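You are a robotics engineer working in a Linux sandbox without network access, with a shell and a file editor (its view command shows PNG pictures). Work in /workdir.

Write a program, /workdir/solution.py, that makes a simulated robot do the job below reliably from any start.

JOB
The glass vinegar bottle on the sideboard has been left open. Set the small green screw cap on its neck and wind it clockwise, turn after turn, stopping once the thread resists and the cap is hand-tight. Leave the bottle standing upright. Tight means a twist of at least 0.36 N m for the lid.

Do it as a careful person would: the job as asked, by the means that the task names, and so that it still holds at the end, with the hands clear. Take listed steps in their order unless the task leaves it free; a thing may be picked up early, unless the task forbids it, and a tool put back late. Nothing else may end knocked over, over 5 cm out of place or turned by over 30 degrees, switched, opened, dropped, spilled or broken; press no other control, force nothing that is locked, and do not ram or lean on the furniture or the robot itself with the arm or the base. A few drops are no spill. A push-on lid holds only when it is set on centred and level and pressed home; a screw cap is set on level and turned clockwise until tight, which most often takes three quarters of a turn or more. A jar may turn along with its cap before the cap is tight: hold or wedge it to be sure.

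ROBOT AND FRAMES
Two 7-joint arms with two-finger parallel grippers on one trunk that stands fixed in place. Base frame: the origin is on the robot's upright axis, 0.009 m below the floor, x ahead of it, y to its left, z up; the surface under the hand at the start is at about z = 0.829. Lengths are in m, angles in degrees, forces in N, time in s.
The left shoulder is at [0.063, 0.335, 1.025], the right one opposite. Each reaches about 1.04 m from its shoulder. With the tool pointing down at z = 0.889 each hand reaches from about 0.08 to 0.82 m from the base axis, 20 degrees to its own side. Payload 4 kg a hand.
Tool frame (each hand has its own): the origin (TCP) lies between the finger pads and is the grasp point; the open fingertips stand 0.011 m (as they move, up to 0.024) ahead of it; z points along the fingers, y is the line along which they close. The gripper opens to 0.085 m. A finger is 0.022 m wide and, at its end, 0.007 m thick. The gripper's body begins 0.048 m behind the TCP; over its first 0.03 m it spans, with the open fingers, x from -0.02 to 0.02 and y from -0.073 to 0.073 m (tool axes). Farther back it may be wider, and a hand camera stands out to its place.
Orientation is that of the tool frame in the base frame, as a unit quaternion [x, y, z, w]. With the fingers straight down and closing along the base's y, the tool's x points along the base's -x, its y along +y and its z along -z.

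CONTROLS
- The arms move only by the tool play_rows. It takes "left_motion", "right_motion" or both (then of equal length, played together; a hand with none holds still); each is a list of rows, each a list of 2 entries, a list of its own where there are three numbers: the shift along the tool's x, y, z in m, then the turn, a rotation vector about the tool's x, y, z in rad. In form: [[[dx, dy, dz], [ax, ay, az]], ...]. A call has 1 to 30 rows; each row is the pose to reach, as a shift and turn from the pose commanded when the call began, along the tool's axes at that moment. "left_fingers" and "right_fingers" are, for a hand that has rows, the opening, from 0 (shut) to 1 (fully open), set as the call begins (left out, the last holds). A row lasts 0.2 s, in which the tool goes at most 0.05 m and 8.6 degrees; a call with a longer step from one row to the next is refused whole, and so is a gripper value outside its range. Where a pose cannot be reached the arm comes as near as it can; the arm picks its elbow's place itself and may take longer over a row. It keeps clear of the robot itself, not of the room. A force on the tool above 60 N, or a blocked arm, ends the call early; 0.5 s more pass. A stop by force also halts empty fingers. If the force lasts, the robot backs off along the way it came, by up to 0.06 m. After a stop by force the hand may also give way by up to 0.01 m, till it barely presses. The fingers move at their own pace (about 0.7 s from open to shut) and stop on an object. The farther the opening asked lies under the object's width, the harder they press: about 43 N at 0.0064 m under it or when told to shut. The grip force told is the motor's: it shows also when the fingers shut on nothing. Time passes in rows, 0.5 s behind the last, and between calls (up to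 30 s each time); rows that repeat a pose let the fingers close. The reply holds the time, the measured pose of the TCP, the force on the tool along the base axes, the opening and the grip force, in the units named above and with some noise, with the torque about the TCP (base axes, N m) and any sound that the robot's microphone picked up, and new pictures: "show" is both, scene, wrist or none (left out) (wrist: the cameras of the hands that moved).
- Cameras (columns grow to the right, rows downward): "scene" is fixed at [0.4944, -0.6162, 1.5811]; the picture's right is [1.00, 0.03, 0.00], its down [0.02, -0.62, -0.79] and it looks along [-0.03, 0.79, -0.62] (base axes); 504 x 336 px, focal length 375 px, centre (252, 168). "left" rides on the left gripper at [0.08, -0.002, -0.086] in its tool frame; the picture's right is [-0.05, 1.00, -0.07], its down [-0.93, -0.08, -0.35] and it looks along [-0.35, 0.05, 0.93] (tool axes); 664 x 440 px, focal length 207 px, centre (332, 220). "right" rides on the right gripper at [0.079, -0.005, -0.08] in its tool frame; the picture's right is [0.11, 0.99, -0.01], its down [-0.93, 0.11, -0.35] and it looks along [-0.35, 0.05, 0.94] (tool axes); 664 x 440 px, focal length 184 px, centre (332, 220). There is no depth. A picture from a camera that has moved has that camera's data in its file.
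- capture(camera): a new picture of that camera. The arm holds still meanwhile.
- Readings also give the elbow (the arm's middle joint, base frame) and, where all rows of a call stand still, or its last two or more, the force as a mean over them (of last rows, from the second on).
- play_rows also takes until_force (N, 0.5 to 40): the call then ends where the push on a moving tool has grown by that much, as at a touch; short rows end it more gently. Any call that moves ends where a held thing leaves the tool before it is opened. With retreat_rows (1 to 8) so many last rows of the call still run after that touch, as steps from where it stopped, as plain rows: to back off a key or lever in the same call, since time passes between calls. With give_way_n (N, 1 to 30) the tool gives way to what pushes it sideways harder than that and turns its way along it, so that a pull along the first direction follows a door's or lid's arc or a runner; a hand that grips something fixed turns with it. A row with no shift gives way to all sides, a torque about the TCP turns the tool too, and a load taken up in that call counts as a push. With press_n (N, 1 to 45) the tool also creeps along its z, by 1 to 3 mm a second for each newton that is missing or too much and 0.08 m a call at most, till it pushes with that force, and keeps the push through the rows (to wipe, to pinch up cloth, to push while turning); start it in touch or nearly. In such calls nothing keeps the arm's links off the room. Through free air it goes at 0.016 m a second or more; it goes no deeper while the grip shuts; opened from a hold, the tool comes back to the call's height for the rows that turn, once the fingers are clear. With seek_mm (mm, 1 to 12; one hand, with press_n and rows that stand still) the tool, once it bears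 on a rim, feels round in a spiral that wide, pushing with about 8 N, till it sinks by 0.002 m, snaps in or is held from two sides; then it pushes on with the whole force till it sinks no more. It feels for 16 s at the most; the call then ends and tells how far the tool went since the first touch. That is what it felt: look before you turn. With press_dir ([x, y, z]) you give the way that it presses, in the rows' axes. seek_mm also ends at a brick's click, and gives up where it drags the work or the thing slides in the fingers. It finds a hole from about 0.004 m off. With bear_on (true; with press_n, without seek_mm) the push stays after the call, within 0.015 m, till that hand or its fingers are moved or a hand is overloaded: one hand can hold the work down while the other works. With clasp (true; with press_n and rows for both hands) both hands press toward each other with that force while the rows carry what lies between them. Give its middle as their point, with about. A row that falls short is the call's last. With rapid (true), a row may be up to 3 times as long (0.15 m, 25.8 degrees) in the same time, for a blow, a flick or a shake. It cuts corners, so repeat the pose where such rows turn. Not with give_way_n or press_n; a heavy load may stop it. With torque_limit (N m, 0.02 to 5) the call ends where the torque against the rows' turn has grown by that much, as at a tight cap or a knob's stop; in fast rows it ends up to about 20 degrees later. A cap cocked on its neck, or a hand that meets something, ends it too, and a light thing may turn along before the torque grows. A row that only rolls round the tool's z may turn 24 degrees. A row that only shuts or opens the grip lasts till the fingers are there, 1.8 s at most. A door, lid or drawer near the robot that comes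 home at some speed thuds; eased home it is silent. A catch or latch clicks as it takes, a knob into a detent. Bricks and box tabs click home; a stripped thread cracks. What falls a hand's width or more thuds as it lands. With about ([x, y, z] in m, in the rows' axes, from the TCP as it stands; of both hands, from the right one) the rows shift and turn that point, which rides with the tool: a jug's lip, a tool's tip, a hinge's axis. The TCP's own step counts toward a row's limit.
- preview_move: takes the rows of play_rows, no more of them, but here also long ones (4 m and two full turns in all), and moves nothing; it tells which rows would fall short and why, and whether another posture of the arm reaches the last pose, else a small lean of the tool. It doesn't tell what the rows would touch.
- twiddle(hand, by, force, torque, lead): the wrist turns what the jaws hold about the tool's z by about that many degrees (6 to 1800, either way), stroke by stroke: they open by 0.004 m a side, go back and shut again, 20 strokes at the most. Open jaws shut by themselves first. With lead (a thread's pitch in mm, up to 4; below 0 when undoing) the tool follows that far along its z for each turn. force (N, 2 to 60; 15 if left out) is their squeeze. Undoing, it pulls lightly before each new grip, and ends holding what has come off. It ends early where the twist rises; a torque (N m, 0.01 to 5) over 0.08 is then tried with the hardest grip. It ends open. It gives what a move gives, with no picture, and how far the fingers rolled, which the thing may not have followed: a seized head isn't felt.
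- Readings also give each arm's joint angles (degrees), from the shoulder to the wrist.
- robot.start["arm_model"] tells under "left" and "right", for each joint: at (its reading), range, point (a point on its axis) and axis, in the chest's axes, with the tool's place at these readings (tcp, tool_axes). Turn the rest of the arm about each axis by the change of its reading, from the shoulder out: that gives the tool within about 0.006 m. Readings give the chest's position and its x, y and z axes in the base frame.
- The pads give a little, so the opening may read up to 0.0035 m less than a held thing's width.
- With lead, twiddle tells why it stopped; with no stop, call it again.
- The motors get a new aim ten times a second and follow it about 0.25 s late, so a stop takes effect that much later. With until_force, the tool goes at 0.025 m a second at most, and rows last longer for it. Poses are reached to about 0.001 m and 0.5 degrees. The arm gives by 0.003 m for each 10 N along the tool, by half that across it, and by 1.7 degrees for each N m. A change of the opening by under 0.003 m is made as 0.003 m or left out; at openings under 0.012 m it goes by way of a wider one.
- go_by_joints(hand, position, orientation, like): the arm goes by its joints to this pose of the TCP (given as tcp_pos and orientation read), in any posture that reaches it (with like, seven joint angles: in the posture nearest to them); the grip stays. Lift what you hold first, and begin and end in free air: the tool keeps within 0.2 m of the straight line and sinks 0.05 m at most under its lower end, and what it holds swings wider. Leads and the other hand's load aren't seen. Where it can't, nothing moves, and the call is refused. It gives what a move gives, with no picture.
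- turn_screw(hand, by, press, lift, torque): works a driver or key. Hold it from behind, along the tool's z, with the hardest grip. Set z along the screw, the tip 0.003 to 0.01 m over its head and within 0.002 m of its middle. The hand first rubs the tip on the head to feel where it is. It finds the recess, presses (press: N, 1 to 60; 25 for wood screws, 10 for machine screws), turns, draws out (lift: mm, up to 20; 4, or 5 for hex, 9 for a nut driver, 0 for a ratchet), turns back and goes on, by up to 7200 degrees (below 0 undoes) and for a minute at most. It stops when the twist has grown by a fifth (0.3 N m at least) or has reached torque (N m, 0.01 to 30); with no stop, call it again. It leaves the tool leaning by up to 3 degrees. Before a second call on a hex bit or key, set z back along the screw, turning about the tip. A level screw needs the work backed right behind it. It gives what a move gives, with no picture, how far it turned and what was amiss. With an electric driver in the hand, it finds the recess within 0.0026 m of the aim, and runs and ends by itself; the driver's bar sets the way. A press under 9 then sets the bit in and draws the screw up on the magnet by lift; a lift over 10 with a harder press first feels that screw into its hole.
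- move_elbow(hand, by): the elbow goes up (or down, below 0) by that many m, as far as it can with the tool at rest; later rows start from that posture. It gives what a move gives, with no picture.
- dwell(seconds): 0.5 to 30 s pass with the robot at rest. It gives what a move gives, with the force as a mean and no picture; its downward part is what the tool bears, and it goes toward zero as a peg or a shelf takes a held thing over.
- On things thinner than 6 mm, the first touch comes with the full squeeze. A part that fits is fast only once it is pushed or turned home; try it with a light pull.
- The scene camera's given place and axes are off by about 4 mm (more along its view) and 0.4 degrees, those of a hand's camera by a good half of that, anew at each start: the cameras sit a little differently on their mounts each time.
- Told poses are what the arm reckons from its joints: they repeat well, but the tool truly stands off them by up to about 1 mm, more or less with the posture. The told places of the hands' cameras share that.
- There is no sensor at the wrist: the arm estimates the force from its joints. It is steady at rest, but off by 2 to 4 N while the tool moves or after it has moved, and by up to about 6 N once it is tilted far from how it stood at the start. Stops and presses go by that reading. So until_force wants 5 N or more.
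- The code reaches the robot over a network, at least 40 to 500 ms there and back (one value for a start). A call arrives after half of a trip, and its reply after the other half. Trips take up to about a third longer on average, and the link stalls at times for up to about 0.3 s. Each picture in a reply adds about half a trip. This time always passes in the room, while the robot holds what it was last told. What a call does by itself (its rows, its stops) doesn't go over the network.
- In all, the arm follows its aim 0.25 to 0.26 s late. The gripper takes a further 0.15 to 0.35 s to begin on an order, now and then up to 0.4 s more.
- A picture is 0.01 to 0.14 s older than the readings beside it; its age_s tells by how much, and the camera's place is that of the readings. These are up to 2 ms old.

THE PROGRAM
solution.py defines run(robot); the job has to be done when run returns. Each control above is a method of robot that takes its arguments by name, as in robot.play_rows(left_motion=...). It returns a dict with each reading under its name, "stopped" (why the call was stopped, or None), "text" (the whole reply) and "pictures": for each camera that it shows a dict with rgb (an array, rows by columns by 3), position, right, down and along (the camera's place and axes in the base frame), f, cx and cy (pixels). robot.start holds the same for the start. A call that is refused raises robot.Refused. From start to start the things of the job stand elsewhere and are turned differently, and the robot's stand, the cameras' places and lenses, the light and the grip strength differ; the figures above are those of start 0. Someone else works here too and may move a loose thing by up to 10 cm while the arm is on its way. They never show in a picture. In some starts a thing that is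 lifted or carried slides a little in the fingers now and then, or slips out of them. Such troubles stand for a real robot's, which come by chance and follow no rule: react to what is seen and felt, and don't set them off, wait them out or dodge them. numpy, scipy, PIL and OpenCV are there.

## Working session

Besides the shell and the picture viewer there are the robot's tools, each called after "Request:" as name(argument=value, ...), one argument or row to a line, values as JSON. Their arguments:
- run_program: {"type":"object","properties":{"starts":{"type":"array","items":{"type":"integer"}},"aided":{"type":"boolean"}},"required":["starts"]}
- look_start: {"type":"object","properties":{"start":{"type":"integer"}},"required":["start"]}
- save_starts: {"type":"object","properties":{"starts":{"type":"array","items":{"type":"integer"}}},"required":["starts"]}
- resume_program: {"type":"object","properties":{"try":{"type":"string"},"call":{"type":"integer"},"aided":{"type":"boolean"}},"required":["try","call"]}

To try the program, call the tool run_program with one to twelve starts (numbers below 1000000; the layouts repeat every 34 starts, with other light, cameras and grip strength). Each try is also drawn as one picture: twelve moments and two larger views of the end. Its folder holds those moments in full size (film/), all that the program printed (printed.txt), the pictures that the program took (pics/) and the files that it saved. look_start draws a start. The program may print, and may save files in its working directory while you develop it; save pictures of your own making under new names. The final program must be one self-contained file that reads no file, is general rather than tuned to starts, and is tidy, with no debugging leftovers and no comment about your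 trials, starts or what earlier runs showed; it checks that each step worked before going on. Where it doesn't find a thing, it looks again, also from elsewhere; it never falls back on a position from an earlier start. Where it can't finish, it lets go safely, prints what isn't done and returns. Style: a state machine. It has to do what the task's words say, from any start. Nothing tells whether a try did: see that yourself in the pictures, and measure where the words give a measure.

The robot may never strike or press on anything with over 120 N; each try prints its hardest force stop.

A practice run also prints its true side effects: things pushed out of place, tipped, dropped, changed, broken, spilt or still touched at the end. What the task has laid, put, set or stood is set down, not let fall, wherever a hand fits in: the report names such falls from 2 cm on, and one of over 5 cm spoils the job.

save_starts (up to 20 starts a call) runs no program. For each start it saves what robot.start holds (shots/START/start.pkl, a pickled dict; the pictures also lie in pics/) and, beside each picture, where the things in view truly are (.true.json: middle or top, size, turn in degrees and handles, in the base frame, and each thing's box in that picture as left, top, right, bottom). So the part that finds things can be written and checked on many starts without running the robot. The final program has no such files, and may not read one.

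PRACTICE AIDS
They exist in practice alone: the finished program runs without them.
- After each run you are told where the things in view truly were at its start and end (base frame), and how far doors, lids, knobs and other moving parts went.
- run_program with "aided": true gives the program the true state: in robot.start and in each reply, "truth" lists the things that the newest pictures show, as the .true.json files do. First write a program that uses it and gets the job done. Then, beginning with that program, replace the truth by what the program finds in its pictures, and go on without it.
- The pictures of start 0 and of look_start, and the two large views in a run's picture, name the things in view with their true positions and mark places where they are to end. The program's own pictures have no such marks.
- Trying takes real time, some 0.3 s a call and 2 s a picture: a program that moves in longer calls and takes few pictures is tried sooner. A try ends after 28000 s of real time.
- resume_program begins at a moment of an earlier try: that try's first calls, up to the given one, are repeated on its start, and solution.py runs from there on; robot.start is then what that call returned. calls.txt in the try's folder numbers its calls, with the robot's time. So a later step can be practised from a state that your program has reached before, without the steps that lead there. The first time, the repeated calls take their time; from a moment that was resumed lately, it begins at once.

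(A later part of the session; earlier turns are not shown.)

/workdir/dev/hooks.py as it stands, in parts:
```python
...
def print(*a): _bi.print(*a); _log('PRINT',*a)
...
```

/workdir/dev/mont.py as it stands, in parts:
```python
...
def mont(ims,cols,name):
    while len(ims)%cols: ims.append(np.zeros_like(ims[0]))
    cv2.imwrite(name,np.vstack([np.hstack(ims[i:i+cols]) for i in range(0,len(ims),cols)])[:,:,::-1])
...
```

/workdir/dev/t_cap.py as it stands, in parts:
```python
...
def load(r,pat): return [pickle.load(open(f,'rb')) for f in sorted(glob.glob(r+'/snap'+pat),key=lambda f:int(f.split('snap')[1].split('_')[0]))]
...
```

```bash
cd /workdir; cat dev/mont.py; cat > dev/m5115.py <<'E'
import sys, json, numpy as np
from PIL import Image
from mont import mont
d='runs/034_start5115/pics/'
ims=[]
for n in ['065','068','070','094','099','101','123','125','146','148']:
    im=Image.open(d+n+'_left.png').convert('RGB'); j=json.load(open(d+n+'_left.json'))
    print(n, np.round(j['position'],3), np.round(j['along'],2))
    ims.append(np.array(im.crop((182,100,482,400)).resize((400,400))))
mont(ims,4,'/tmp/m5115.png')
E
PYTHONPATH=dev python3 dev/m5115.py; cat src/p2_vision.py
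```

```text
import pickle,sys,numpy as np,cv2
def mont(ims,cols,name):
    while len(ims)%cols: ims.append(np.zeros_like(ims[0]))
    cv2.imwrite(name,np.vstack([np.hstack(ims[i:i+cols]) for i in range(0,len(ims),cols)])[:,:,::-1])
if __name__=='__main__':
    cam=sys.argv[1]; cols=int(sys.argv[2]); ims=[]
    for s in sys.argv[4:]:
        d=pickle.load(open(f'shots/{s}/start.pkl','rb'))
        im=d['pictures'][cam]['rgb'].copy()
        cv2.putText(im,s,(5,20),0,0.7,(255,255,0),2)
        ims.append(im)
    mont(ims,cols,sys.argv[3])
# ---------------------------------------------------------------- seeing

COMPASS = level(np.arange(0, 360, 10))[:, :2]
CAP_AXES = np.array([UP, -UP, *level(np.arange(0, 360, 10))])  # towards the closed end
CAP_MISFIT = 0.0012


def blurred(image, sigma):
    return cv2.GaussianBlur(image, (0, 0), sigma)


def edge_field(shades, floor):
    """Edge directions as doubled-angle vectors, near unit length where the contrast tops the floor."""
    across = cv2.Sobel(shades, cv2.CV_32F, 1, 0, scale=0.125)
    down = cv2.Sobel(shades, cv2.CV_32F, 0, 1, scale=0.125)
    xx, yy, xy = (across * across).mean(-1), (down * down).mean(-1), (across * down).mean(-1)
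    return np.stack([yy - xx, -2 * xy], -1) / (xx + yy + floor ** 2)[..., None]


def doubled(direction):
    x, y = np.moveaxis(unit(direction), -1, 0)
    return np.stack([x * x - y * y, 2 * x * y], -1)


class View:
    """A picture with its camera, its colour and edge maps, and how deep it sees before an arm is in the way."""

    def __init__(self, picture, arms, hand_pose=None):
        self.origin, self.hand_pose = np.array(picture["position"], float), hand_pose
        self.axes = np.array([picture["right"], picture["down"], picture["along"]], float)
        self.focal, self.middle = picture["f"], np.array([picture["cx"], picture["cy"]]) - 0.5
        self.shades = np.log(blurred(np.asarray(picture["rgb"], np.float32), 0.7) + 12)
        self.free_depth = np.full(self.shades.shape[:2], 3.0, np.float32)
        balls = [ball for centres, radii in arms for ball in zip(self.depth(centres), radii, self.pixels(centres))]
        for depth, radius, pixel in sorted(balls, key=lambda ball: -ball[0]):
            if depth > 1.2 * radius:
                size = int(1.1 * self.focal * radius / depth)
                cv2.circle(self.free_depth, pixel.astype(int).tolist(), size, depth, -1)
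        red, green, blue = np.moveaxis(self.shades, -1, 0)
        self.green = green - np.maximum(red, blue)
        self.green -= min(np.percentile(self.green, 85), 0)  # takes out a colour cast
        self.blue = np.clip((blue - np.maximum(red, green - 0.15) - 0.1) / 0.25, 0, 1)
        self.orange = np.clip(np.minimum(red - green - 0.35, red - blue - 0.8) / 0.2, 0, 1)
        self.bright = self.shades.mean(-1)
        tint = green - 0.75 * red - 0.25 * blue
        self.green_line = np.minimum(cv2.morphologyEx(tint, cv2.MORPH_TOPHAT, np.ones((9, 9))) / 0.2, 1.5)
        self.edges = edge_field(self.shades, 0.02)

    def depth(self, points):
        return (points - self.origin) @ self.axes[2]

    def pixels(self, points):
        local = (points - self.origin) @ self.axes.T
        flat = local[..., :2] / np.maximum(local[..., 2:], 1e-4)
        return np.clip(self.middle + self.focal * flat, -9999, 9999)

    def sight(self, pixel):
        return np.r_[(pixel - self.middle) / self.focal, 1.0] @ self.axes

    def at_height(self, pixel, heights):
        sight = self.sight(pixel)
        return self.origin + np.multiply.outer((heights - self.origin[2]) / sight[2], sight)

    def read(self, image, points):
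        """A map's values where a table (n by m) of points shows; zero off the picture."""
        return cv2.remap(image, self.pixels(points).astype(np.float32), None, cv2.INTER_LINEAR)

    def shows(self, points):
        depth = self.depth(points)
        return ((0 < depth) & (depth < self.read(self.free_depth, points))).astype(np.float32)

    def without(self, corners):
        """This view, less the part that a solid with these corners covers."""
        view = copy(self)
        if self.depth(corners).min() > 0:
            outline = cv2.convexHull(self.pixels(corners).astype(np.int32))
            view.free_depth = cv2.fillConvexPoly(self.free_depth.copy(), outline, 0)
        return view

    def edge_along(self, points, tangents):
        direction = doubled(self.pixels(points + 0.002 * tangents) - self.pixels(points))
        return np.sum(self.read(self.edges, points) * direction, -1)


def evidence(views, cue, doubt=0.7):
    """The mean of a cue over the views that show it; cue(view) gives (points, values), n by m each."""
    total, weight = 0.0, doubt
    for view in views:
        points, values = cue(view)
        shown = view.shows(points)
        total, weight = total + (values * shown).mean(-1), weight + shown.mean(-1)
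    return total / weight


def peak(score, spots, reach, step):
    """The middle of a score's highest peak among spots, taken on a finer grid, and its height."""
    spots = lattice(spots[score(spots).argmax()], reach, step)
    values = score(spots)
    weights = np.maximum(values - 0.9 * values.max(), 0) + 1e-12
    return weights @ spots / weights.sum(), float(values.max())


def pad_edges():
    """Points on the outline of the fully open pads as their own camera sees them, and its tangents."""
    half, tip, inner, outer = PAD_WIDTH / 2, 0.0095, FULL_OPENING / 2, FULL_OPENING / 2 + PAD_THICKNESS
    corners = np.array([(-half, inner, tip - 0.03), (-half, inner, tip), (half, inner, tip),
                        (half, outer, tip), (half, outer, tip - 0.03)])
    points = np.linspace(corners[:-1], corners[1:], 9)[1:-1].reshape(-1, 3)
    tangents = np.tile(unit(np.diff(corners, axis=0)), (7, 1))
    return [np.concatenate([each, each * (1, -1, 1)]) for each in (points, tangents)]


def camera_error(views):
    """How far (tool axes) a hand's camera is told from where it sits, judged by its open pads."""
    points, tangents = pad_edges()
    poses = [view.hand_pose for view in views]

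    def score(errors):
        return np.mean([view.edge_along(tcp + (errors[:, None] + points) @ axes.T, tangents @ axes.T).mean(-1)
                        for view, (tcp, axes) in zip(views, poses)], 0)
    errors = lattice(np.zeros(3), (0.008, 0.008, 0.018), 0.001) @ views[0].axes @ poses[0][1]
    return peak(score, errors, (0.003, 0.002, 0.005), 0.0004)


def green_patches(view):
    """The outlines (pixels) of the clearly green patches of a view."""
    outlines, _ = cv2.findContours((view.green > 0.2).astype(np.uint8), cv2.RETR_EXTERNAL, cv2.CHAIN_APPROX_NONE)
    return [outline[:, 0].astype(float) for outline in outlines if len(outline) >= 6]


def cap_score(views, centres):
    """High where the views show a green spot of the cap's size with no green round it."""
    def cue(view):
        sight = unit(centres - view.origin)
        side = unit(np.cross(sight, view.axes[1]))
        ring = level(np.arange(0, 360, 30))
        spokes = ring[:, :1] * side[:, None] + ring[:, 1:2] * np.cross(sight, side)[:, None]
        green = np.clip((view.green - 0.12) / 0.15, 0, 1)
        inner, outer = centres[:, None] + 0.008 * spokes, centres[:, None] + 0.026 * spokes
        return inner, view.read(green, inner) - 2 * view.read(green, outer)
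    return evidence(views, cue)


def find_cap(views, top_heights):
    """The middle of the cap, lying on a top of one of these heights, and its score."""
    heights = np.asarray(top_heights) + CAP_HEIGHT / 2
    spots = [view.at_height(patch.mean(0), heights) for view in views for patch in green_patches(view)]
    if not spots:
        return None, 0.0
    reach = (0.014, 0.014, 0.014 if len(heights) > 1 else 0)
    return peak(lambda centres: cap_score(views, centres), np.concatenate(spots), reach, 0.002)


def cap_rims(centre, axis):
    """Points round the cap."""
    side = unit(np.cross(axis, (0.6, 0.8, 0.0) if abs(axis[2]) > 0.5 else UP))
    ring = level(np.arange(0, 360, 6))[:, :2] @ np.stack([side, np.cross(axis, side)])
    return centre + np.concatenate([radius * ring + height * axis for height, radius in CAP_PROFILE])


def cap_outline(view, centre, axis):
    """The points (pixels) of the cap's outline that lie farthest in each compass direction."""
    pixels = view.pixels(cap_rims(centre, axis))
    return pixels[(pixels @ COMPASS.T).argmax(0)]


def green_border(view, outline, reach):
    """The points within reach (pixels) of an outline where the green ends, and how clearly it does."""
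    rays = outline[:, None] + np.linspace(-reach, reach, 40)[:, None] * COMPASS[:, None]
    green = cv2.remap(view.green, rays.astype(np.float32), None, cv2.INTER_CUBIC)
    fall = np.maximum(-np.gradient(green, axis=1), 1e-4)[..., None] ** 3
    within, beyond = green[:, :10].mean(1), green[:, -10:].mean(1)
    return (fall * rays).sum(1) / fall.sum(1), np.clip((within - beyond) / 0.3, 0, 1) * (within > 0.08)


def fit_cap(views, centre, shifts, axis=UP):
    """Fit the cap's outline to the views, shifting it along the given vectors; tell its middle and the misfit."""
    scales = [view.depth(centre) / view.focal for view in views]

    def misfits(moves, borders):
        gaps = []
        for view, scale, (border, clear) in zip(views, scales, borders):
            gap = np.sum((cap_outline(view, centre + moves @ shifts, axis) - border) * COMPASS, -1) * scale
            gaps.append(clear * (gap - 0.7 * np.average(gap, weights=clear + 1e-6)))
        return np.concatenate([*gaps, 0.05 * moves])

    moves = np.zeros(len(shifts))
    for reach in (0.009, 0.005, 0.002):
        borders = [green_border(view, cap_outline(view, centre + moves @ shifts, axis), max(reach / scale, 3))
                   for view, scale in zip(views, scales)]
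        fit = least_squares(misfits, moves, args=(borders,), loss="soft_l1", f_scale=3e-4, x_scale=1e-3, gtol=None)
        moves = fit.x
    clear = sum(clear.sum() for _, clear in borders)
    return centre + moves @ shifts, np.abs(fit.fun).sum() / clear if clear > len(COMPASS) / 4 else np.inf


def lie_misfits(view, centre, floor):
    """How ill the green patch in a close view fits each of the ways (CAP_AXES) in which the cap may lie."""
    half, step = 112, 0.00025
    spots = lattice(centre, (half * step, half * step, 0), step).reshape(2 * half + 1, -1, 3)
    green = view.read(view.green, spots)
    patches = cv2.connectedComponents((green > np.percentile(green, (30, 93)).mean()).astype(np.uint8))[1]
    largest = patches == np.bincount(patches[patches > 0], minlength=1).argmax()
    extent, misfits = (view.pixels(spots[largest]) @ COMPASS.T).max(0), []
    for axis in CAP_AXES:
        middle = view.at_height(view.pixels(centre), cap_middle(floor * UP, axis)[2])
        gap = np.sum(cap_outline(view, middle, axis) * COMPASS, -1) - extent
        gap -= COMPASS @ np.linalg.pinv(COMPASS) @ gap + 0.7 * gap.mean()
        misfits.append(min(np.abs(gap).mean() * view.depth(centre) / view.focal, CAP_MISFIT))
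    rings = np.array([0.0145, 0.0095])[:, None, None] * level(np.arange(0, 360, 15))
    rim, within = view.read(view.bright, fit_cap([view], centre, SIDEWAYS)[0] + CAP_HEIGHT / 2 * UP + rings)
    hollow = np.median(rim - within) > 0.2
    misfits[0 if hollow else 1] += CAP_MISFIT
    return np.array(misfits)


def find_slab(views, middle, size, reach, turn_step, dark):
    """The level rectangle of a given size, at the height of middle, that the views outline best."""
    step = 0.005
    count = 2 * round(reach / step) + 1
    plane = lattice(middle, (reach, reach, 0), step).reshape(count, count, 3).swapaxes(0, 1)
    field, weight = 0.0, 1.0
    for view in views:
        shown = cv2.erode(view.shows(plane), np.ones((5, 5)))[..., None]
        shades = view.read(view.shades, plane)
        slope = np.stack(np.gradient(blurred(shades.mean(-1), 1.5))[::-1], -1)
        slope /= length(slope)[..., None] + 0.03
        field, weight = field + np.dstack([edge_field(shades, 0.03), slope]) * shown, weight + shown
    field = blurred((field / weight).astype(np.float32), 0.8)
    long, short = (int(round(side / step / 2)) for side in size)
    best = (-np.inf, None)
    for heading in np.arange(0, 180, turn_step):
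        warp = cv2.getRotationMatrix2D((count // 2, count // 2), float(heading), 1.0)
        turned = cv2.warpAffine(field, warp, (count, count))
        along, across = level(heading)[:2], level(heading + 90)[:2]
        edge, total = turned[..., :2] @ doubled(along), 0.0
        for sign in (1, -1):
            sides = cv2.blur(edge + sign * dark * turned[..., 2:] @ across, (2 * long, 1))
            ends = cv2.blur(-edge + sign * dark * turned[..., 2:] @ along, (1, 2 * short))
            total = total + 0.3 * np.roll(sides, -sign * short, 0) + 0.2 * np.roll(ends, -sign * long, 1)
        total = total[short:-short, long:-long]
        row, column = np.unravel_index(total.argmax(), total.shape)
        if total[row, column] > best[0]:
            offset = (column + long - count // 2) * level(heading) + (row + short - count // 2) * level(heading + 90)
            best = (float(total[row, column]), Slab(middle + step * offset, float(heading), size))
    return best[1], best[0]


def collar_score(views, feet):
    """High where the views show the green collar on the neck of a bottle standing at these feet."""
    def cue(view):
        spokes = level(heading_of(view.origin - feet)[:, None] + np.linspace(-110, 110, 15))
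        points = feet[:, None] + COLLAR_HEIGHT * UP + COLLAR_RADIUS * spokes
        beside = points + 0.006 * spokes - 0.006 * UP
        return points, (view.read(view.green_line, points) - 0.5 * view.read(view.green_line, beside)
                        - view.read(view.blue, points))
    return evidence(views, cue)


def flank_score(views, feet):
    """High where the views show the two flanks of a bottle standing at these feet."""
    heights = np.tile(np.linspace(0.02, 0.23, 12), 2)
    widths = np.interp(heights, *BOTTLE_PROFILE) * np.repeat([1, -1], 12)
    slopes = (np.interp(heights + 0.001, *BOTTLE_PROFILE) * np.repeat([1, -1], 12) - widths) / 0.001

    def cue(view):
        side = level(heading_of(view.origin - feet) + 90)[:, None]
        points = feet[:, None] + heights[:, None] * UP + widths[:, None] * side
        return points, view.edge_along(points, UP + slopes[:, None] * side)
    return evidence(views, cue)


def open_bottle_score(views, feet):
    return np.sqrt(np.maximum(collar_score(views, feet), 0) * np.maximum(flank_score(views, feet), 0))


def capped_bottle_score(views, feet):
    return np.sqrt(np.maximum(cap_score(views, feet + CAPPED_HEIGHT * UP), 0) * np.maximum(flank_score(views, feet), 0))


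def colour_score(views, feet, colour, heights):
    """High where an upright thing standing at these feet shows a colour at these heights."""
    points = feet[:, None] + np.concatenate([height * UP + 0.009 * level(np.arange(0, 360, 60)) for height in heights])
    return evidence(views, lambda view: (points, view.read(getattr(view, colour), points)), doubt=1.5)


def water_bottle_score(views, feet):
    return colour_score(views, feet, "blue", [0.21])


def spray_bottle_score(views, feet):
    return colour_score(views, feet, "orange", [0.02, 0.06, 0.1, 0.13, 0.16])


def bowl_score(views, feet):
    """High where the views show a round rim that is bright within."""
    spokes = level(np.arange(0, 360, 20))
    rim = feet[:, None] + BOWL_HEIGHT * UP + BOWL_RADIUS * spokes

    def cue(view):
        step = view.read(view.bright, rim - 0.008 * spokes) - view.read(view.bright, rim + 0.008 * spokes)
        return rim + 0.008 * spokes, np.clip(step / 0.5, -1, 1)
    return evidence(views, cue, doubt=1.5)


def locate(score, views, spots):
    """The foot of a thing among spots on the top, and its score."""
    return peak(lambda feet: score(views, feet), spots, (0.02, 0.02, 0), 0.001)

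Traceback (most recent call last):
  File "/workdir/dev/m5115.py", line 3, in <module>
    from mont import mont
  File "/workdir/dev/mont.py", line 1, in <module>
    import pickle,sys,numpy as np,cv2
ModuleNotFoundError: No module named 'cv2'
```

View /tmp/m5115.png

```text
The path /tmp/m5115.png does not exist. Please provide a valid path.
```

```bash
cd /workdir; echo $PYTHONPATH; python3 dev/m5115.py
```

```text
065 [0.754 0.094 1.013] [ 0.58 -0.16 -0.8 ]
068 [0.754 0.094 1.013] [ 0.58 -0.16 -0.8 ]
070 [0.793 0.08  0.982] [ 0.58 -0.16 -0.8 ]
094 [0.749 0.03  1.012] [ 0.53  0.29 -0.8 ]
099 [0.755 0.074 1.013] [ 0.58 -0.16 -0.8 ]
101 [0.797 0.059 0.982] [ 0.57 -0.17 -0.8 ]
123 [0.824 0.135 1.013] [ 0.2  -0.56 -0.8 ]
125 [0.836 0.093 0.981] [ 0.2  -0.56 -0.8 ]
146 [0.809 0.129 1.012] [ 0.3  -0.52 -0.8 ]
148 [0.828 0.088 0.982] [ 0.29 -0.52 -0.8 ]
```

View /tmp/m5115.png

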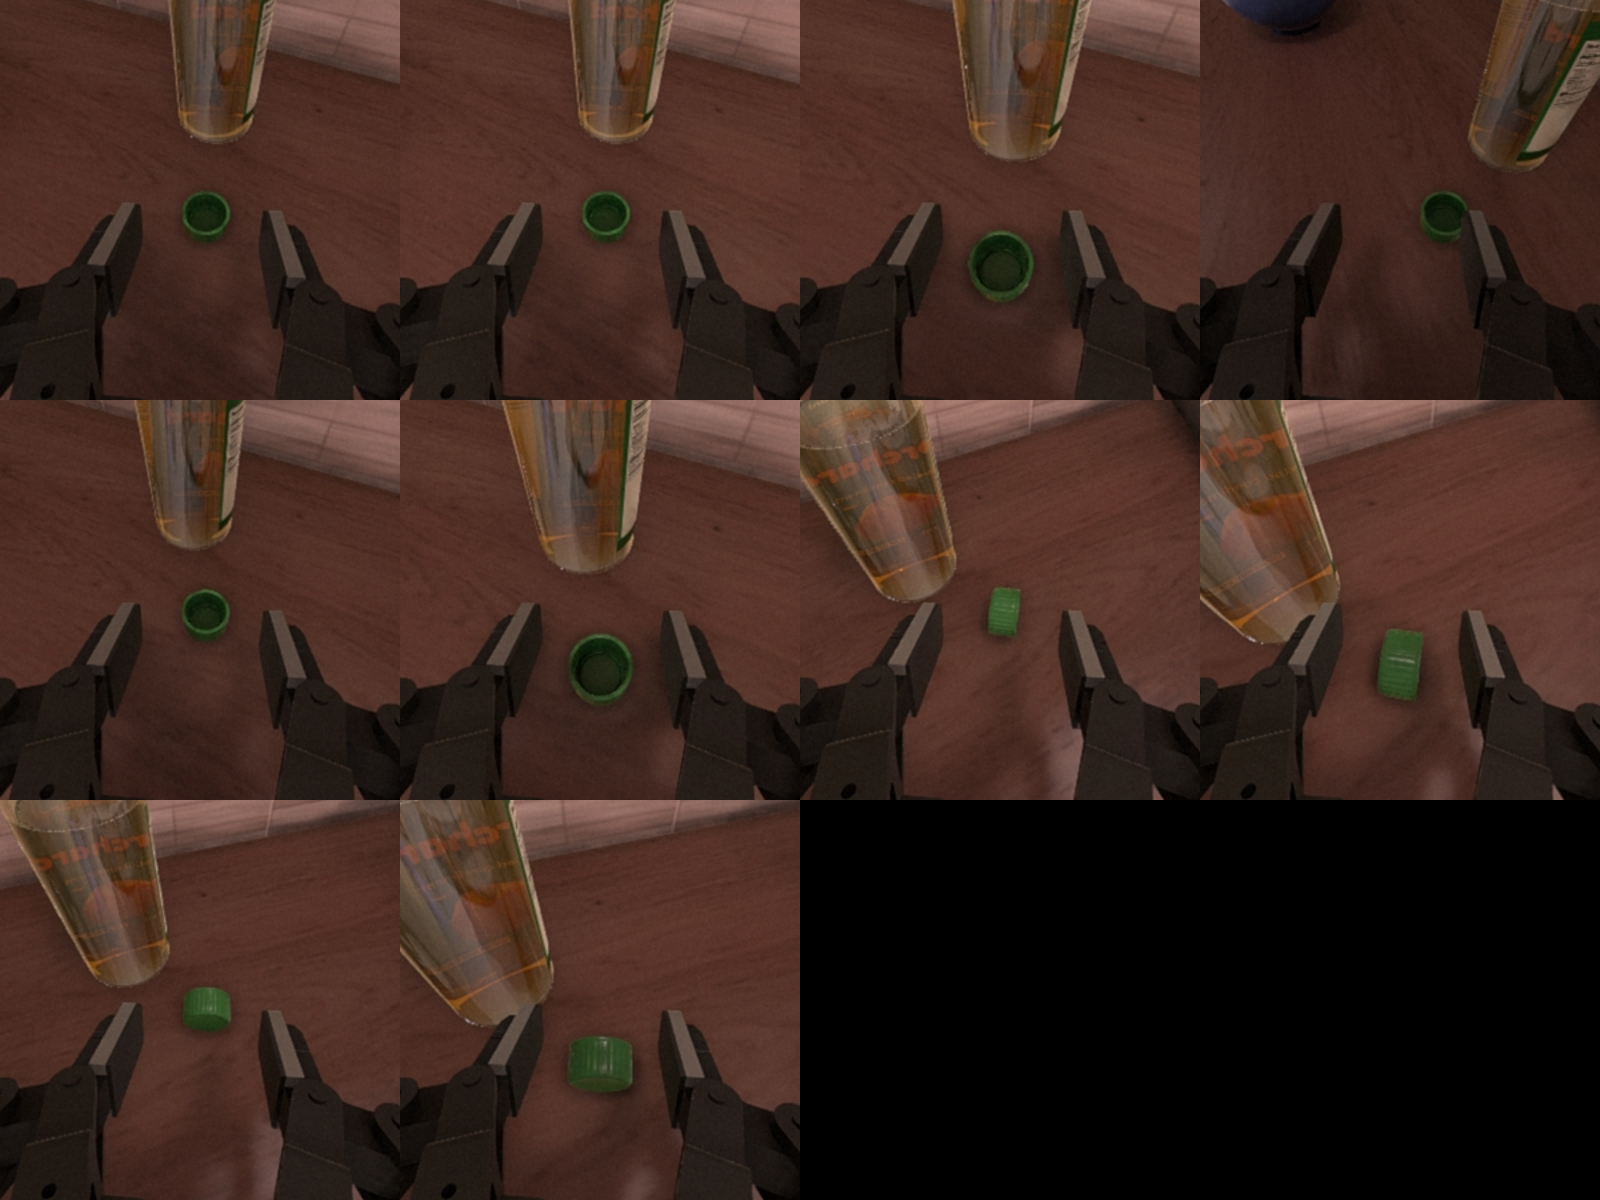

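```bash
cd /workdir; cp solution.py /tmp/final034.py; cat > solution.py <<'E'
def run(robot):
    s = robot.start
    for k in ('time_s','left_tcp_pos','left_orientation','left_width','left_joint angles','stopped','text'):
        print(k, s.get(k))
    r = robot.capture(camera='scene')
    print([ (t) for t in r.get('truth',[]) if 'lid' in str(t)[:60]])
    r = robot.capture(camera='left')
E
```

```text
(no output)
```

Request:
resume_program(
  try="034_start5115",
  call=123,
  aided=true,
)

```text
start 5115: the program ran to its end; ended at 290 s after 2 calls; force stops 0; side effects: pantry vinegar bottle/cap on the floor; picture: runs/035_start5115/film.png
truly, at the start (base frame, m): condiment bottle middle [0.933, 0.029, 0.939], turned 45.0 degrees; box lid middle [0.548, -0.278, 0.93], turned -163.0 degrees; shoe box middle [0.548, -0.278, 0.883], turned -163.0 degrees
truly, at the end (base frame, m): condiment bottle middle [0.933, 0.029, 0.939], turned 45.0 degrees; box lid middle [0.548, -0.278, 0.93], turned -163.0 degrees; cereal bowl middle [1.007, 0.327, 0.856], turned 33.0 degrees; lid middle [1.136, 0.295, 1.032], turned 26.0 degrees; top sideboard drawer middle [0.8, 0.097, 0.649], slid to 0.0 (shut 0.0, open 0.308); water bottle middle [1.136, 0.295, 0.929], turned 26.0 degrees; shoe box middle [0.548, -0.278, 0.883], turned -163.0 degrees
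truly, parts that move: top sideboard drawer slides from 0 (shut) to 308 (open) mm: 0 at the start, 0 to 0 on the way, 0 at the end; middle sideboard drawer slides from 0 (shut) to 308 (open) mm: 0 at the start, 0 to 0 on the way, 0 at the end
time_s 288.5
left_tcp_pos [0.8012, 0.1206, 1.0301]
left_orientation [0.677, -0.638, 0.343, 0.129]
left_width 0.0
left_joint angles [3.7, 52.7, 6.3, 41.6, -46.0, 69.8, 96.2]
stopped stopped in row 9 (left hand): the held thing left the tool; the commanded pose is now the measured one
text time_s: 288.5
left_tcp_pos: [0.8012, 0.1206, 1.0301]
left_orientation: [0.677, -0.638, 0.343, 0.129]
left_wrist_force: [0.0, -1.7, -1.1]
left_ft_torque: [-0.08, -0.1, -0.23]
left_width: 0.0
left_finger_force: 15.2
left_joint angles: [3.7, 52.7, 6.3, 41.6, -46.0, 69.8, 96.2]
left_elbow: [0.395, 0.3139, 1.2788]
right_tcp_pos: [0.4498, -0.3399, 1.2499]
right_orientation: [0.921, -0.064, 0.382, 0.028]
right_wrist_force: [-0.5, -2.3, 1.5]
right_ft_torque: [0.12, -0.24, 0.5]
right_width: 0.085
right_finger_force: 0.0
right_joint angles: [5.2, -19.0, -0.8, 100.6, 12.1, 54.7, -17.1]
right_elbow: [-0.0759, -0.3481, 1.423]
left joints allow a turn about the tool's z of: [80.0, -270.0]
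chest position: [0.0, 0.0001, 1.0246]
chest axes: [[1.0, 0.0, 0.0], [0.0, 1.0, 0.0], [0.0, 0.0, 1.0]]
heard: thud
stopped in row 9 (left hand): the held thing left the tool; the commanded pose is now the measured one
[{'name': 'box lid', 'centre': [0.548, -0.278, 0.93], 'size': [0.329, 0.229, 0.036], 'yaw': -163.0, 'tilt': 0, 'foot_top_z': [0.912, 0.947]}]
```

```bash
cd /workdir; cp /tmp/final034.py solution.py; cat mk.sh; cat dev/carry.py; echo ------; cat dev/t3.py; echo -----; cat dev/hooks.py; ls dev
```

```text
#!/bin/sh
cd /workdir && cat src/p*.py "$@" > solution.py && python3 -m py_compile solution.py && wc -l solution.py
import glob,re,sys,numpy as np
for d in sorted(glob.glob('/workdir/runs/'+sys.argv[1]+'*')):
    try: L=open(d+'/log.txt').read()
    except: continue
    out=[]
    for b in re.split('STATE ',L):
        if b.startswith(('move_bottle','return_bottle')) and "_fingers': 0.0" in b:
            b=b[b.index("_fingers': 0.0"):]
            z=[eval(x)[2] for x in re.findall(r'(\[[^]]*\]) hd',b)]
            out.append('dz%s tilt%s'%(np.round(1000*(np.array(z[1:-2])-z[0])).astype(int).tolist(),','.join(re.findall(r'moved bottle.*tilt (\d+)',b))))
    if out: print(d[14:].replace('start',''),*out)
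------
from trav import *
from multiprocessing import Pool
def one(a):
    run,seed=a; b,sc=world(run); room=sc.room(); rng=np.random.default_rng(seed)
    sp=sc.top.spots(.04,.01); sp=sp[(length(sp-sc.bottle)<.42)&(room.clearance(sp[:,None]+.01*UP,.016,bottle_posts(sc.bottle))>0)]
    cap=sp[rng.integers(len(sp))]; ax=-UP if seed%4==0 else UP if seed%4==1 else level(rng.uniform(0,360)); out=[]
    for k in range(8):
        if ax[2]>.5 and max(room.pick_leeway(h,cap,sc.bottle).max() for h in HANDS)>0: return run,seed,k,out
        m=plan_cap_move(room,cap,ax,sc.bottle); out.append('%.0f %s>%s %.2f'%(m.room*1000,g(m.take)[:-2],g(m.leave)[:-2],length(m.target-cap)))
        if m.room<-MOST_OVERLAP: return run,seed,-1,out+[str(sc.top.local(cap)[:2].round(2)),str(cap[:2].round(2))]
        ax=attitude(*m.leave[1:3])@attitude(*m.take[1:3]).T@ax; ax=np.sign(ax[2])*UP if abs(ax[2])>.5 else unit(ax*(1,1,0)); cap=m.target
    return run,seed,9,out
runs=[os.path.basename(d) for d in sorted(glob.glob('../runs/023*')+glob.glob('../runs/028*'))] if (os:=__import__('os')) else 0
R=Pool(4).map(one,[(r,8*i+k) for i,r in enumerate(runs) for k in range(8)])
print(np.unique([r[2] for r in R],return_counts=True))
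for r in [r for r in R if r[2]>4][:4]+[r for r in R if r[2]<0][:8]+[r for r in R if 1<r[2]<4][:4]: print(r)
-----


# ---- dev hooks (not part of the final program)
import pickle as _pk, time as _tm, traceback as _tb, builtins as _bi
_LOG=open('log.txt','w'); _N=[0]; _CN=[0]; _T={}; _JOB=[None]
def _log(*a): _bi.print(*a,file=_LOG); _LOG.flush()
def print(*a): _bi.print(*a); _log('PRINT',*a)
def _r(x,n=1): return np.round(np.asarray(x,float),n).tolist()
def _name(t):
    n=t['name']
    if n=='lid': return 'cap' if abs(min(t['size'])-0.018)<0.0025 else 'bluecap'
    return {'condiment bottle':'bottle','cereal bowl':'bowl','water bottle':'water_bottle','small spray bottle':'spray_bottle','shoe box':'box'}.get(n,n)
def _take(r):
    for t in r.get('truth') or []:
        if 'size' in t:
            n=_name(t)
            if n in _T and n not in('cap',) and 'socks' not in n and length(np.subtract(t['centre'],_T[n]['centre']))>0.004: _log('   TRUTH moved',n,_T[n]['centre'],'->',t['centre'],'tilt',t.get('tilt'))
            _T[n]=t
def _err(n,p,dz=0):
    if n not in _T or p is None: return '?'
    t=np.r_[_T[n]['centre'][:2],_T[n]['foot_top_z'][0] if not dz else _T[n]['centre'][2]]
    return _r(1000*(p-t))
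_call=Body.call
def _c(s,control,**k):
    t=_tm.process_time()
    try: r=_call(s,control,**k)
    except Setback as e: _log('   REFUSED',e); raise
    finally: _CN[0]+=1
    _take(r)
    if control=='capture':
        c=k['camera']; f=f'snap{_N[0]:02d}_{c}_{_JOB[0].statename}.pkl'; _N[0]+=1
        _pk.dump({'pic':r['pictures'][c],'truth':dict(_T),'state':{a:b for a,b in s.readings.items() if a not in('pictures','truth')}},open(f,'wb'))
        _log('  #%d'%_CN[0],f,*([_T['cap']['centre'],'tilt',_T['cap'].get('tilt'),'yaw',_T['cap'].get('yaw')] if 'cap' in _T else []))
    elif control!='dwell':
        h=k.get('hand') or ('left' if 'left_motion' in k else 'right'); p,R=s.pose(h); e=s.chains[h].raised_elbow(p,R)
        _log('  #%d t%.0f'%(_CN[0],s.readings['time_s']),h[0].upper(),len(k.get(h+'_motion',[])),{a:(round(b,2) if isinstance(b,float) else b) for a,b in k.items() if 'motion' not in a and a not in('press_dir','hand','position','orientation','like')} or '',_r(p,4),'hd %.1f p %.1f'%(tool_heading(R),-np.degrees(np.arcsin(np.clip(R[2,2],-1,1)))),'w %.1f'%(1000*s.reading(h,'width')),'F',_r(s.reading(h,'wrist_force')),'elb %.0f sp %.0f'%(1000*length(e[0]-s.reading(h,'elbow')),1000*e[1]),s.reading(h,'joint angles').round().astype(int).tolist(),*(['like',np.round(k['like']).astype(int).tolist()] if 'like' in k and np.abs(k['like']-s.reading(h,'joint angles')).max()>5 else []))
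    if control!='capture':
        x=[l for l in r['text'].split('\n') if l.strip() and not l.startswith(('left_','right_','chest','time_s','left joints','right joints','truth','head pan'))]
        if x or r.get('stopped'): _log('   TEXT',r.get('stopped'),x)
    return r
Body.call=_c
def _wrapstate(n):
    f=getattr(Job,n)
    def g(s):
        s.statename=n; _JOB[0]=s; t=_tm.process_time(); _log('STATE',n,'#%d'%_CN[0])
        _pk.dump({k:(v if k!='scene' else None) for k,v in s.__dict__.items() if k in()},open('/dev/null','wb'))
        try: return f(s)
        finally: _log('  cpu %.1f'%(_tm.process_time()-t))
    setattr(Job,n,g)
for _s in State:
    if hasattr(Job,_s.name.lower()): _wrapstate(_s.name.lower())
def _wrap(name,say,owner=None):
    f=getattr(owner,name) if owner else globals()[name]
    def g(*a,**k):
        r=f(*a,**k)
        try: _log('  >',name,say(r,*a,**k))
        except Exception as e: _log('  > hook error',name,e)
        return r
    setattr(owner,name,g) if owner else globals().__setitem__(name,g)
def _g(x): return '%s%d/%d/%d'%(x.hand[0].upper(),x.heading,x.pitch,x.height*1000)
def _w(x): return 'room %.0f pick %s hold %s stroke %d..%d'%(x.room*1000,_g(x.pick),_g(x.hold),*x.stroke)
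def _sh(x): return x and 'room %.0f %s %s -> %s %s'%(x.room*1000,_g(x.take),_r(x.source,3),_g(x.leave),_r(x.target,3))
_wrap('locate',lambda r,sc,v,sp,*a,**k:'%s n%d %s score %.2f err %s'%(sc.__name__,len(v),_r(r[0],4),r[1],_err({'collar':'bottle','capped_bottle':'bottle','open_bottle':'bottle'}.get(sc.__name__[:-6],sc.__name__[:-6]),r[0])))
_wrap('find_cap',lambda r,v,*a,**k:'n%d %s score %.2f err %s'%(len(v),r[0] is not None and _r(r[0],4),r[1],_err('cap',r[0],1)))
_wrap('see_cap',lambda r,*a:'%s err %s'%(_r(r,4),_err('cap',r,1)),Job)
_wrap('find_slab',lambda r,*a,**k:'%s %.0f score %.2f'%(_r(r[0].centre,3),r[0].heading,r[1]))
_wrap('plan_better_place',lambda r,*a,**k:_sh(r))
_wrap('plan',lambda r,s:str(r)+' '+_w(s.work),Job)
_wrap('stroke',lambda r,s,*a:'%s turned %.0f'%(_r(r,2),s.turned),Job)
_wrap('camera_error',lambda r,*a:'%s %.2f'%(_r(1000*r[0]),r[1]))
_wrap('follow_cap',lambda r,s,v:'%s axis %s err %s'%(r,_r(s.cap_axis,2),_err('cap',s.cap,1)[:2]),Scene)
_wrap('plan_cap_move',lambda r,*a:_sh(r))
_wrap('touch_down',lambda r,s,h,p:'%.4f (%.1f under)'%(r,1000*(p[0][2]-r)),Body)
_wrap('touch',lambda r,s,h:'err %.1f'%(1000*(h-_T['bottle']['foot_top_z'][0])),Scene)
_run=run
def run(robot):
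    _take(robot.start); _pk.dump({k:v for k,v in robot.start.items()},open('start.pkl','wb'))
    try: _run(robot)
    except Exception: _log(_tb.format_exc()); raise
    _log('END',{n:(t['centre'],t.get('tilt'),t.get('yaw')) for n,t in _T.items() if n in('cap','bottle')})
base.py
carry.py
crop.py
data.py
ed.py
exp1.py
exp2.py
exp3.py
exp4.py
exp5.py
exp6.py
exp7.py
exp8.py
fault.py
flip.py
green.pkl
hooks.py
kin.py
lay.py
layouts.json
lg
lib.py
m1.png
m2.png
m5115.py
mont.py
moved.py
slide.py
sm
snaps.py
t1.py
t2.py
t3.py
t4.py
t5.py
t6.py
t7.py
t_bot.py
t_cal.py
t_cap.py
t_fit.py
t_green.py
t_plan.py
t_tip.py
t_vis.py
t_way.py
trav.py
tw.py
undo.py
util.py
worlds.pkl
```

```bash
cd /workdir; grep -l "held thing left" runs/*/printed.txt | while read f; do echo "$f: $(grep -c 'held thing left' $f) | $(grep 'held thing left' $f | cut -d: -f1 | tr '\n' ' ') | $(tail -1 $f | cut -c1-80)"; done
```

```text
runs/015_start4/printed.txt: 2 | HOLD_BOTTLE RECOVER  | RECOVER: the left arm stopped in row 15 (left hand): the held thing left the too
runs/016_start4/printed.txt: 3 | PICK_CAP PICK_CAP PICK_CAP  | PICK_CAP: the left arm stopped in row 2 (left hand): the held thing left the too
runs/020_start102/printed.txt: 1 | HOLD_BOTTLE  | Not done: the cap is not on the bottle.
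runs/021_start102/printed.txt: 1 | PICK_CAP  | The cap is wound on by 263 degrees, to a twist of 0.62 N m.
runs/023_start114/printed.txt: 1 | HOLD_BOTTLE  | The cap is wound on by 288 degrees, to a twist of 0.67 N m.
runs/028_start103/printed.txt: 1 | HOLD_BOTTLE  | The cap is wound on by 292 degrees, to a twist of 0.79 N m.
runs/028_start114/printed.txt: 1 | PUT_CAP_BACK  | Not done: the bottle is not back in its place.
runs/028_start129/printed.txt: 3 | MOVE_CAP MOVE_CAP MOVE_CAP  | The cap is wound on by 270 degrees, to a twist of 0.63 N m.
runs/029_start105/printed.txt: 1 | MOVE_CAP  | The cap is wound on by 330 degrees, to a twist of 0.80 N m.
runs/029_start114/printed.txt: 5 | MOVE_CAP MOVE_CAP MOVE_CAP MOVE_CAP MOVE_CAP  | Not done: the cap is not on the bottle.
runs/029_start124/printed.txt: 1 | MOVE_CAP  | The cap is wound on by 288 degrees, to a twist of 0.63 N m.
runs/030_start114/printed.txt: 5 | MOVE_CAP MOVE_CAP MOVE_CAP MOVE_CAP MOVE_CAP  | The cap is wound on by 311 degrees, to a twist of 0.65 N m.
runs/032_start127/printed.txt: 1 | HOLD_BOTTLE  | The cap is wound on by 290 degrees, to a twist of 0.64 N m.
runs/033_start162/printed.txt: 2 | HOLD_BOTTLE HOLD_BOTTLE  | The cap is wound on by 270 degrees, to a twist of 0.63 N m.
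runs/034_start5115/printed.txt: 2 | HOLD_BOTTLE MOVE_CAP  | Not done: the cap is not on the bottle.
runs/035_start5115/printed.txt: 2 | stopped stopped in row 9 (left hand) stopped in row 9 (left hand)  | [{'name': 'box lid', 'centre': [0.548, -0.278, 0.93], 'size': [0.329, 0.229, 0.0
```

```bash
cd /workdir; for r in 020_start102 023_start114 028_start103 032_start127 033_start162; do echo == $r; grep -B4 -A1 "TEXT.*held thing left" runs/$r/log.txt | cut -c1-150; grep "find_cap" runs/$r/log.txt | cut -c1-80 | awk '{print $4,$5,$6}' | uniq | tr '\n' ' '; echo; done; cat dev/trav.py
```

```text
== 020_start102
  cpu 0.3
STATE hold_bottle #134
  #135 t263 L 0  [0.5021, -0.1429, 1.0188] hd -45.0 p 55.0 w 31.3 F [-1.6, -0.5, -1.2] elb 9 sp 155 [46, 26, -2, 88, 4, 31, -6]
  #136 t264 L 0  [0.5441, -0.0837, 1.0388] hd -41.4 p 55.9 w 0.0 F [0.4, 3.1, 0.2] elb 6 sp 147 [40, 24, 0, 88, 0, 34, 1] like [-2, 10, 0, 83, -21, 58
   TEXT stopped (left hand): the held thing left the tool; the commanded pose is now the measured one ['heard: thud', 'stopped (left hand): the held t
  cpu 0.3
[0.5377, -0.1894, 0.8382] [0.5372, -0.1888, 0.841] [0.5377, -0.1897, 0.8382] [0.5372, -0.1891, 0.8409] [0.5377, -0.1911, 0.8409] [0.5376, -0.1913, 0.8409] [0.5375, -0.1911, 0.8384] [0.5472, -0.1877, 0.8384] [0.5471, -0.1881, 0.8384] [0.5466, -0.1893, 0.8384] [0.5467, -0.1885, 0.8384] [0.5452, -0.1856, 0.8384] [0.5453, -0.1861, 0.8384] [0.5454, -0.1878, 0.8384] [0.5453, -0.1872, 0.8384] [0.3939, 0.1125, 0.8384] [0.3952, 0.107, 0.8384] [0.396, 0.107, 0.8384] [0.3963, 0.106, 0.8384] [0.394, 0.1133, 0.8384] [0.3955, 0.1065, 0.8384] [0.3938, 0.113, 0.8384] [0.3955, 0.1064, 0.8384] [0.3954, 0.108, 0.8384] [0.3961, 0.1065, 0.8384] [0.3936, 0.1132, 0.8384] [0.395, 0.1062, 0.8384] 
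== 023_start114
  #40 t90 L 4  [0.7799, -0.0205, 0.8759] hd -35.0 p 30.2 w 31.1 F [0.1, 1.0, 0.9] elb 8 sp 170 [21, 54, 0, 87, 31, -23, -22]
  cpu 0.5
STATE hold_bottle #40
  #41 t95 L 0  [0.7939, -0.002, 1.0869] hd -31.4 p 30.3 w 0.0 F [-0.8, 1.4, 1.2] elb 19 sp 144 [18, 37, -5, 76, -36, 11, 44] like [21, 34, 0, 73, -41,
   TEXT stopped (left hand): the held thing left the tool; the commanded pose is now the measured one ['heard: thud', 'stopped (left hand): the held t
  cpu 0.4
[0.7878, -0.0256, 0.8226] [0.7876, -0.0254, 0.8235] [0.7882, -0.0259, 0.8223] [0.7874, -0.0258, 0.8243] [0.7881, -0.0271, 0.8243] [0.7891, -0.0276, 0.8243] [0.7896, -0.0279, 0.8224] [0.6346, 0.0514, 0.8224] [0.6348, 0.051, 0.8224] [0.6345, 0.0499, 0.8224] [0.6359, 0.0496, 0.8224] 
== 028_start103
  cpu 0.6
STATE hold_bottle #111
  #112 t211 R 0  [0.6434, -0.0844, 1.0053] hd -14.6 p 37.0 w 31.6 F [-0.2, 1.6, 1.6] elb 7 sp 128 [41, 31, -1, 98, 74, 44, -110]
  #113 t214 R 0  [0.6503, -0.1351, 0.9736] hd -9.9 p 37.1 w 0.0 F [1.6, 1.5, 3.2] elb 81 sp 149 [57, 32, 33, 109, 82, 18, -119] like [4, 36, 0, 61, -4
   TEXT stopped (right hand): the held thing left the tool; the commanded pose is now the measured one ['heard: thud', 'stopped (right hand): the held
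  cpu 0.4
[0.7551, -0.1073, 0.8265] [0.7549, -0.1074, 0.827] [0.754, -0.1069, 0.8273] [0.7543, -0.107, 0.8273] [0.7525, -0.1063, 0.8273] [0.7524, -0.1074, 0.8273] [0.7528, -0.1079, 0.8273] [0.7529, -0.108, 0.8266] [0.6592, -0.0884, 0.8266] [0.6585, -0.0875, 0.8266] [0.6585, -0.0873, 0.8266] [0.6581, -0.0885, 0.8266] [0.6579, -0.0882, 0.8266] [0.6618, -0.0877, 0.8266] [0.6609, -0.0867, 0.8266] [0.6524, -0.0866, 0.8266] [0.652, -0.0864, 0.8266] [0.6598, -0.1302, 0.8266] [0.6598, -0.1298, 0.8266] [0.6575, -0.131, 0.8266] [0.6576, -0.1311, 0.8266] [0.6577, -0.1314, 0.8266] [0.661, -0.1237, 0.8266] [0.6578, -0.1311, 0.8266] [0.6576, -0.1311, 0.8266] [0.6515, -0.0952, 0.8266] [0.6511, -0.0934, 0.8266] [0.6554, -0.0848, 0.8266] [0.6558, -0.0846, 0.8266] 
== 032_start127
  #29 t74 L 4  [0.4894, -0.2407, 0.8909] hd -54.8 p 55.1 w 31.6 F [0.3, -0.7, 0.6] elb 8 sp 177 [52, 43, -1, 84, -4, 18, 6]
  cpu 0.2
STATE hold_bottle #29
  #30 t77 L 0  [0.5391, -0.171, 0.9451] hd -43.4 p 54.6 w 0.0 F [1.0, 2.5, 5.2] elb 1 sp 171 [48, 36, 2, 86, 3, 22, -6] like [26, 14, 0, 80, 26, 60, -
   TEXT stopped (left hand): the held thing left the tool; the commanded pose is now the measured one ['stopped (left hand): the held thing left the t
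  cpu 0.3
[0.488, -0.2409, 0.834] [0.488, -0.2411, 0.8333] [0.441, -0.0999, 0.9583] [0.4885, -0.2411, 0.8339] [0.4885, -0.2413, 0.8336] [0.4409, -0.0995, 0.9586] [0.4905, -0.2424, 0.8336] [0.4905, -0.2417, 0.8336] [0.4905, -0.2417, 0.8334] [0.509, -0.2188, 0.8334] [0.4984, -0.2484, 0.9584] [0.5093, -0.2189, 0.8334] [0.4991, -0.1897, 0.9584] [0.5112, -0.22, 0.8334] [0.5107, -0.2197, 0.8334] 
== 033_start162
STATE hold_bottle #51
  #52 t104 L 0  [0.6809, 0.127, 1.0035] hd -30.3 p 45.3 w 31.2 F [1.0, 0.2, -1.6] elb 2 sp 181 [14, 26, 4, 99, 129, -19, -118]
   REFUSED go_by_joints was refused: it found no way there; nothing moved
  #54 t106 L 30 {'until_force': 15} [0.7096, 0.1291, 1.0286] hd -28.2 p 40.6 w 0.0 F [-0.3, 0.6, -2.4] elb 2 sp 188 [13, 26, 2, 97, 125, -15, -115]
   TEXT stopped in row 3 (left hand): the held thing left the tool; the commanded pose is now the measured one ['heard: thud', 'stopped in row 3 (left
  cpu 0.4
--
  #81 t153 L 4  [0.5886, 0.2019, 0.8825] hd -10.1 p 44.9 w 31.6 F [0.9, 0.7, -0.9] elb 10 sp 44 [15, 29, -1, 128, -11, -23, 7]
  cpu 0.2
STATE hold_bottle #81
  #82 t155 L 0  [0.6813, 0.1675, 0.9322] hd -11.0 p 44.9 w 0.0 F [1.7, 0.1, 1.1] elb 10 sp 152 [21, 31, 6, 108, -15, -4, 10] like [11, 35, 0, 47, 9, 5
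   TEXT stopped (left hand): the held thing left the tool; the commanded pose is now the measured one ['stopped (left hand): the held thing left the t
  cpu 0.3
[0.7377, 0.0961, 0.8289] [0.7372, 0.0959, 0.8282] [0.6705, 0.1053, 0.9532] [0.7368, 0.0954, 0.8306] [0.7374, 0.0952, 0.8276] [0.6733, 0.04, 0.9526] [0.7402, 0.0954, 0.8276] [0.7402, 0.0957, 0.8276] [0.7403, 0.0956, 0.8259] [0.5929, 0.2003, 0.8259] [0.5603, 0.2324, 0.9509] [0.5931, 0.2006, 0.8259] [0.5675, 0.1764, 0.9509] [0.5946, 0.2007, 0.8259] [0.5942, 0.201, 0.8259] [0.6353, 0.1939, 0.8259] [0.5947, 0.2244, 0.9509] [0.636, 0.1937, 0.8259] [0.5967, 0.2135, 0.9509] [0.6378, 0.1938, 0.8259] [0.6376, 0.194, 0.8259] 
import sys,re,glob
from lib import *
class Rob:
    class Refused(Exception): pass
def world(run):
    d='/workdir/runs/'+run; r=Rob(); r.start=pickle.load(open(d+'/start.pkl','rb')); L=open(d+'/log.txt').read()
    b=Body(r); sc=Scene(b.chains)
    S=re.findall(r'find_slab (\[.*\]) (\S+)',L)
    sc.top=Slab(np.array(eval(S[-2][0])),float(S[-2][1]),TOP_SIZE); sc.box=Slab(np.array(eval(S[-1][0])),float(S[-1][1]),BOX_SIZE)
    for k in BYSTANDERS:
        m=re.findall(k.score.__name__+r' n\d+ (\[[^]]*\]) score (\S+)',L)[-1]
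        if float(m[1])>k.least: sc.bystanders[k]=np.array(eval(m[0]))
    sc.bottle=np.array(eval(re.findall(r'open_bottle_score n\d+ (\[[^]]*\])',L)[-1]))
    return b,sc
def put(b,h,j,w=0.05):
    j=np.array(j,float); t,a,p,_=b.chains[h].forward(j)
    b.readings.update({h+'_tcp_pos':t,h+'_orientation':Rotation.from_matrix(a).as_quat(),h+'_elbow':p[3],h+'_width':w,h+'_joint angles':j}); b.aims[h]=(t,a)
if __name__=='__main__':
    b,sc=world('027_start109'); room=sc.room()
    put(b,'right',b.chains['right'].joints_for(*rest_pose('right')),.085); put(b,'left',[69,66,-3,53,-123,-92,54])
    c,r=b.balls('left'); print(room.clearance(c,r),gap_between(c,r,*b.balls('right')),(c[:,2]-r).min()-sc.height)
    ch=b.chains['left']; now=b.reading('left','joint angles'); pose=b.pose('left')
    print(ch.joints_before([rest_pose('left')],now).round())
    rise=sc.height+.31-pose[0][2]
    for part,back in ((0.5, 0), (1, 0), (0.5, 0.06), (1, 0.1), (1.5, 0.05)):
        st=shifted(pose,part*rise*UP-back*level(tool_heading(pose[1]))); j=ch.joints_for(*st,now); t,a,p,_=ch.forward(j); c,r=arm_balls(t,a,p[3],.05)
        print(j.round(),'%.3f %.3f %.3f'%(ch.raised_elbow(*st)[1],room.clearance(c,r),gap_between(c,r,*b.balls('right'))))
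```

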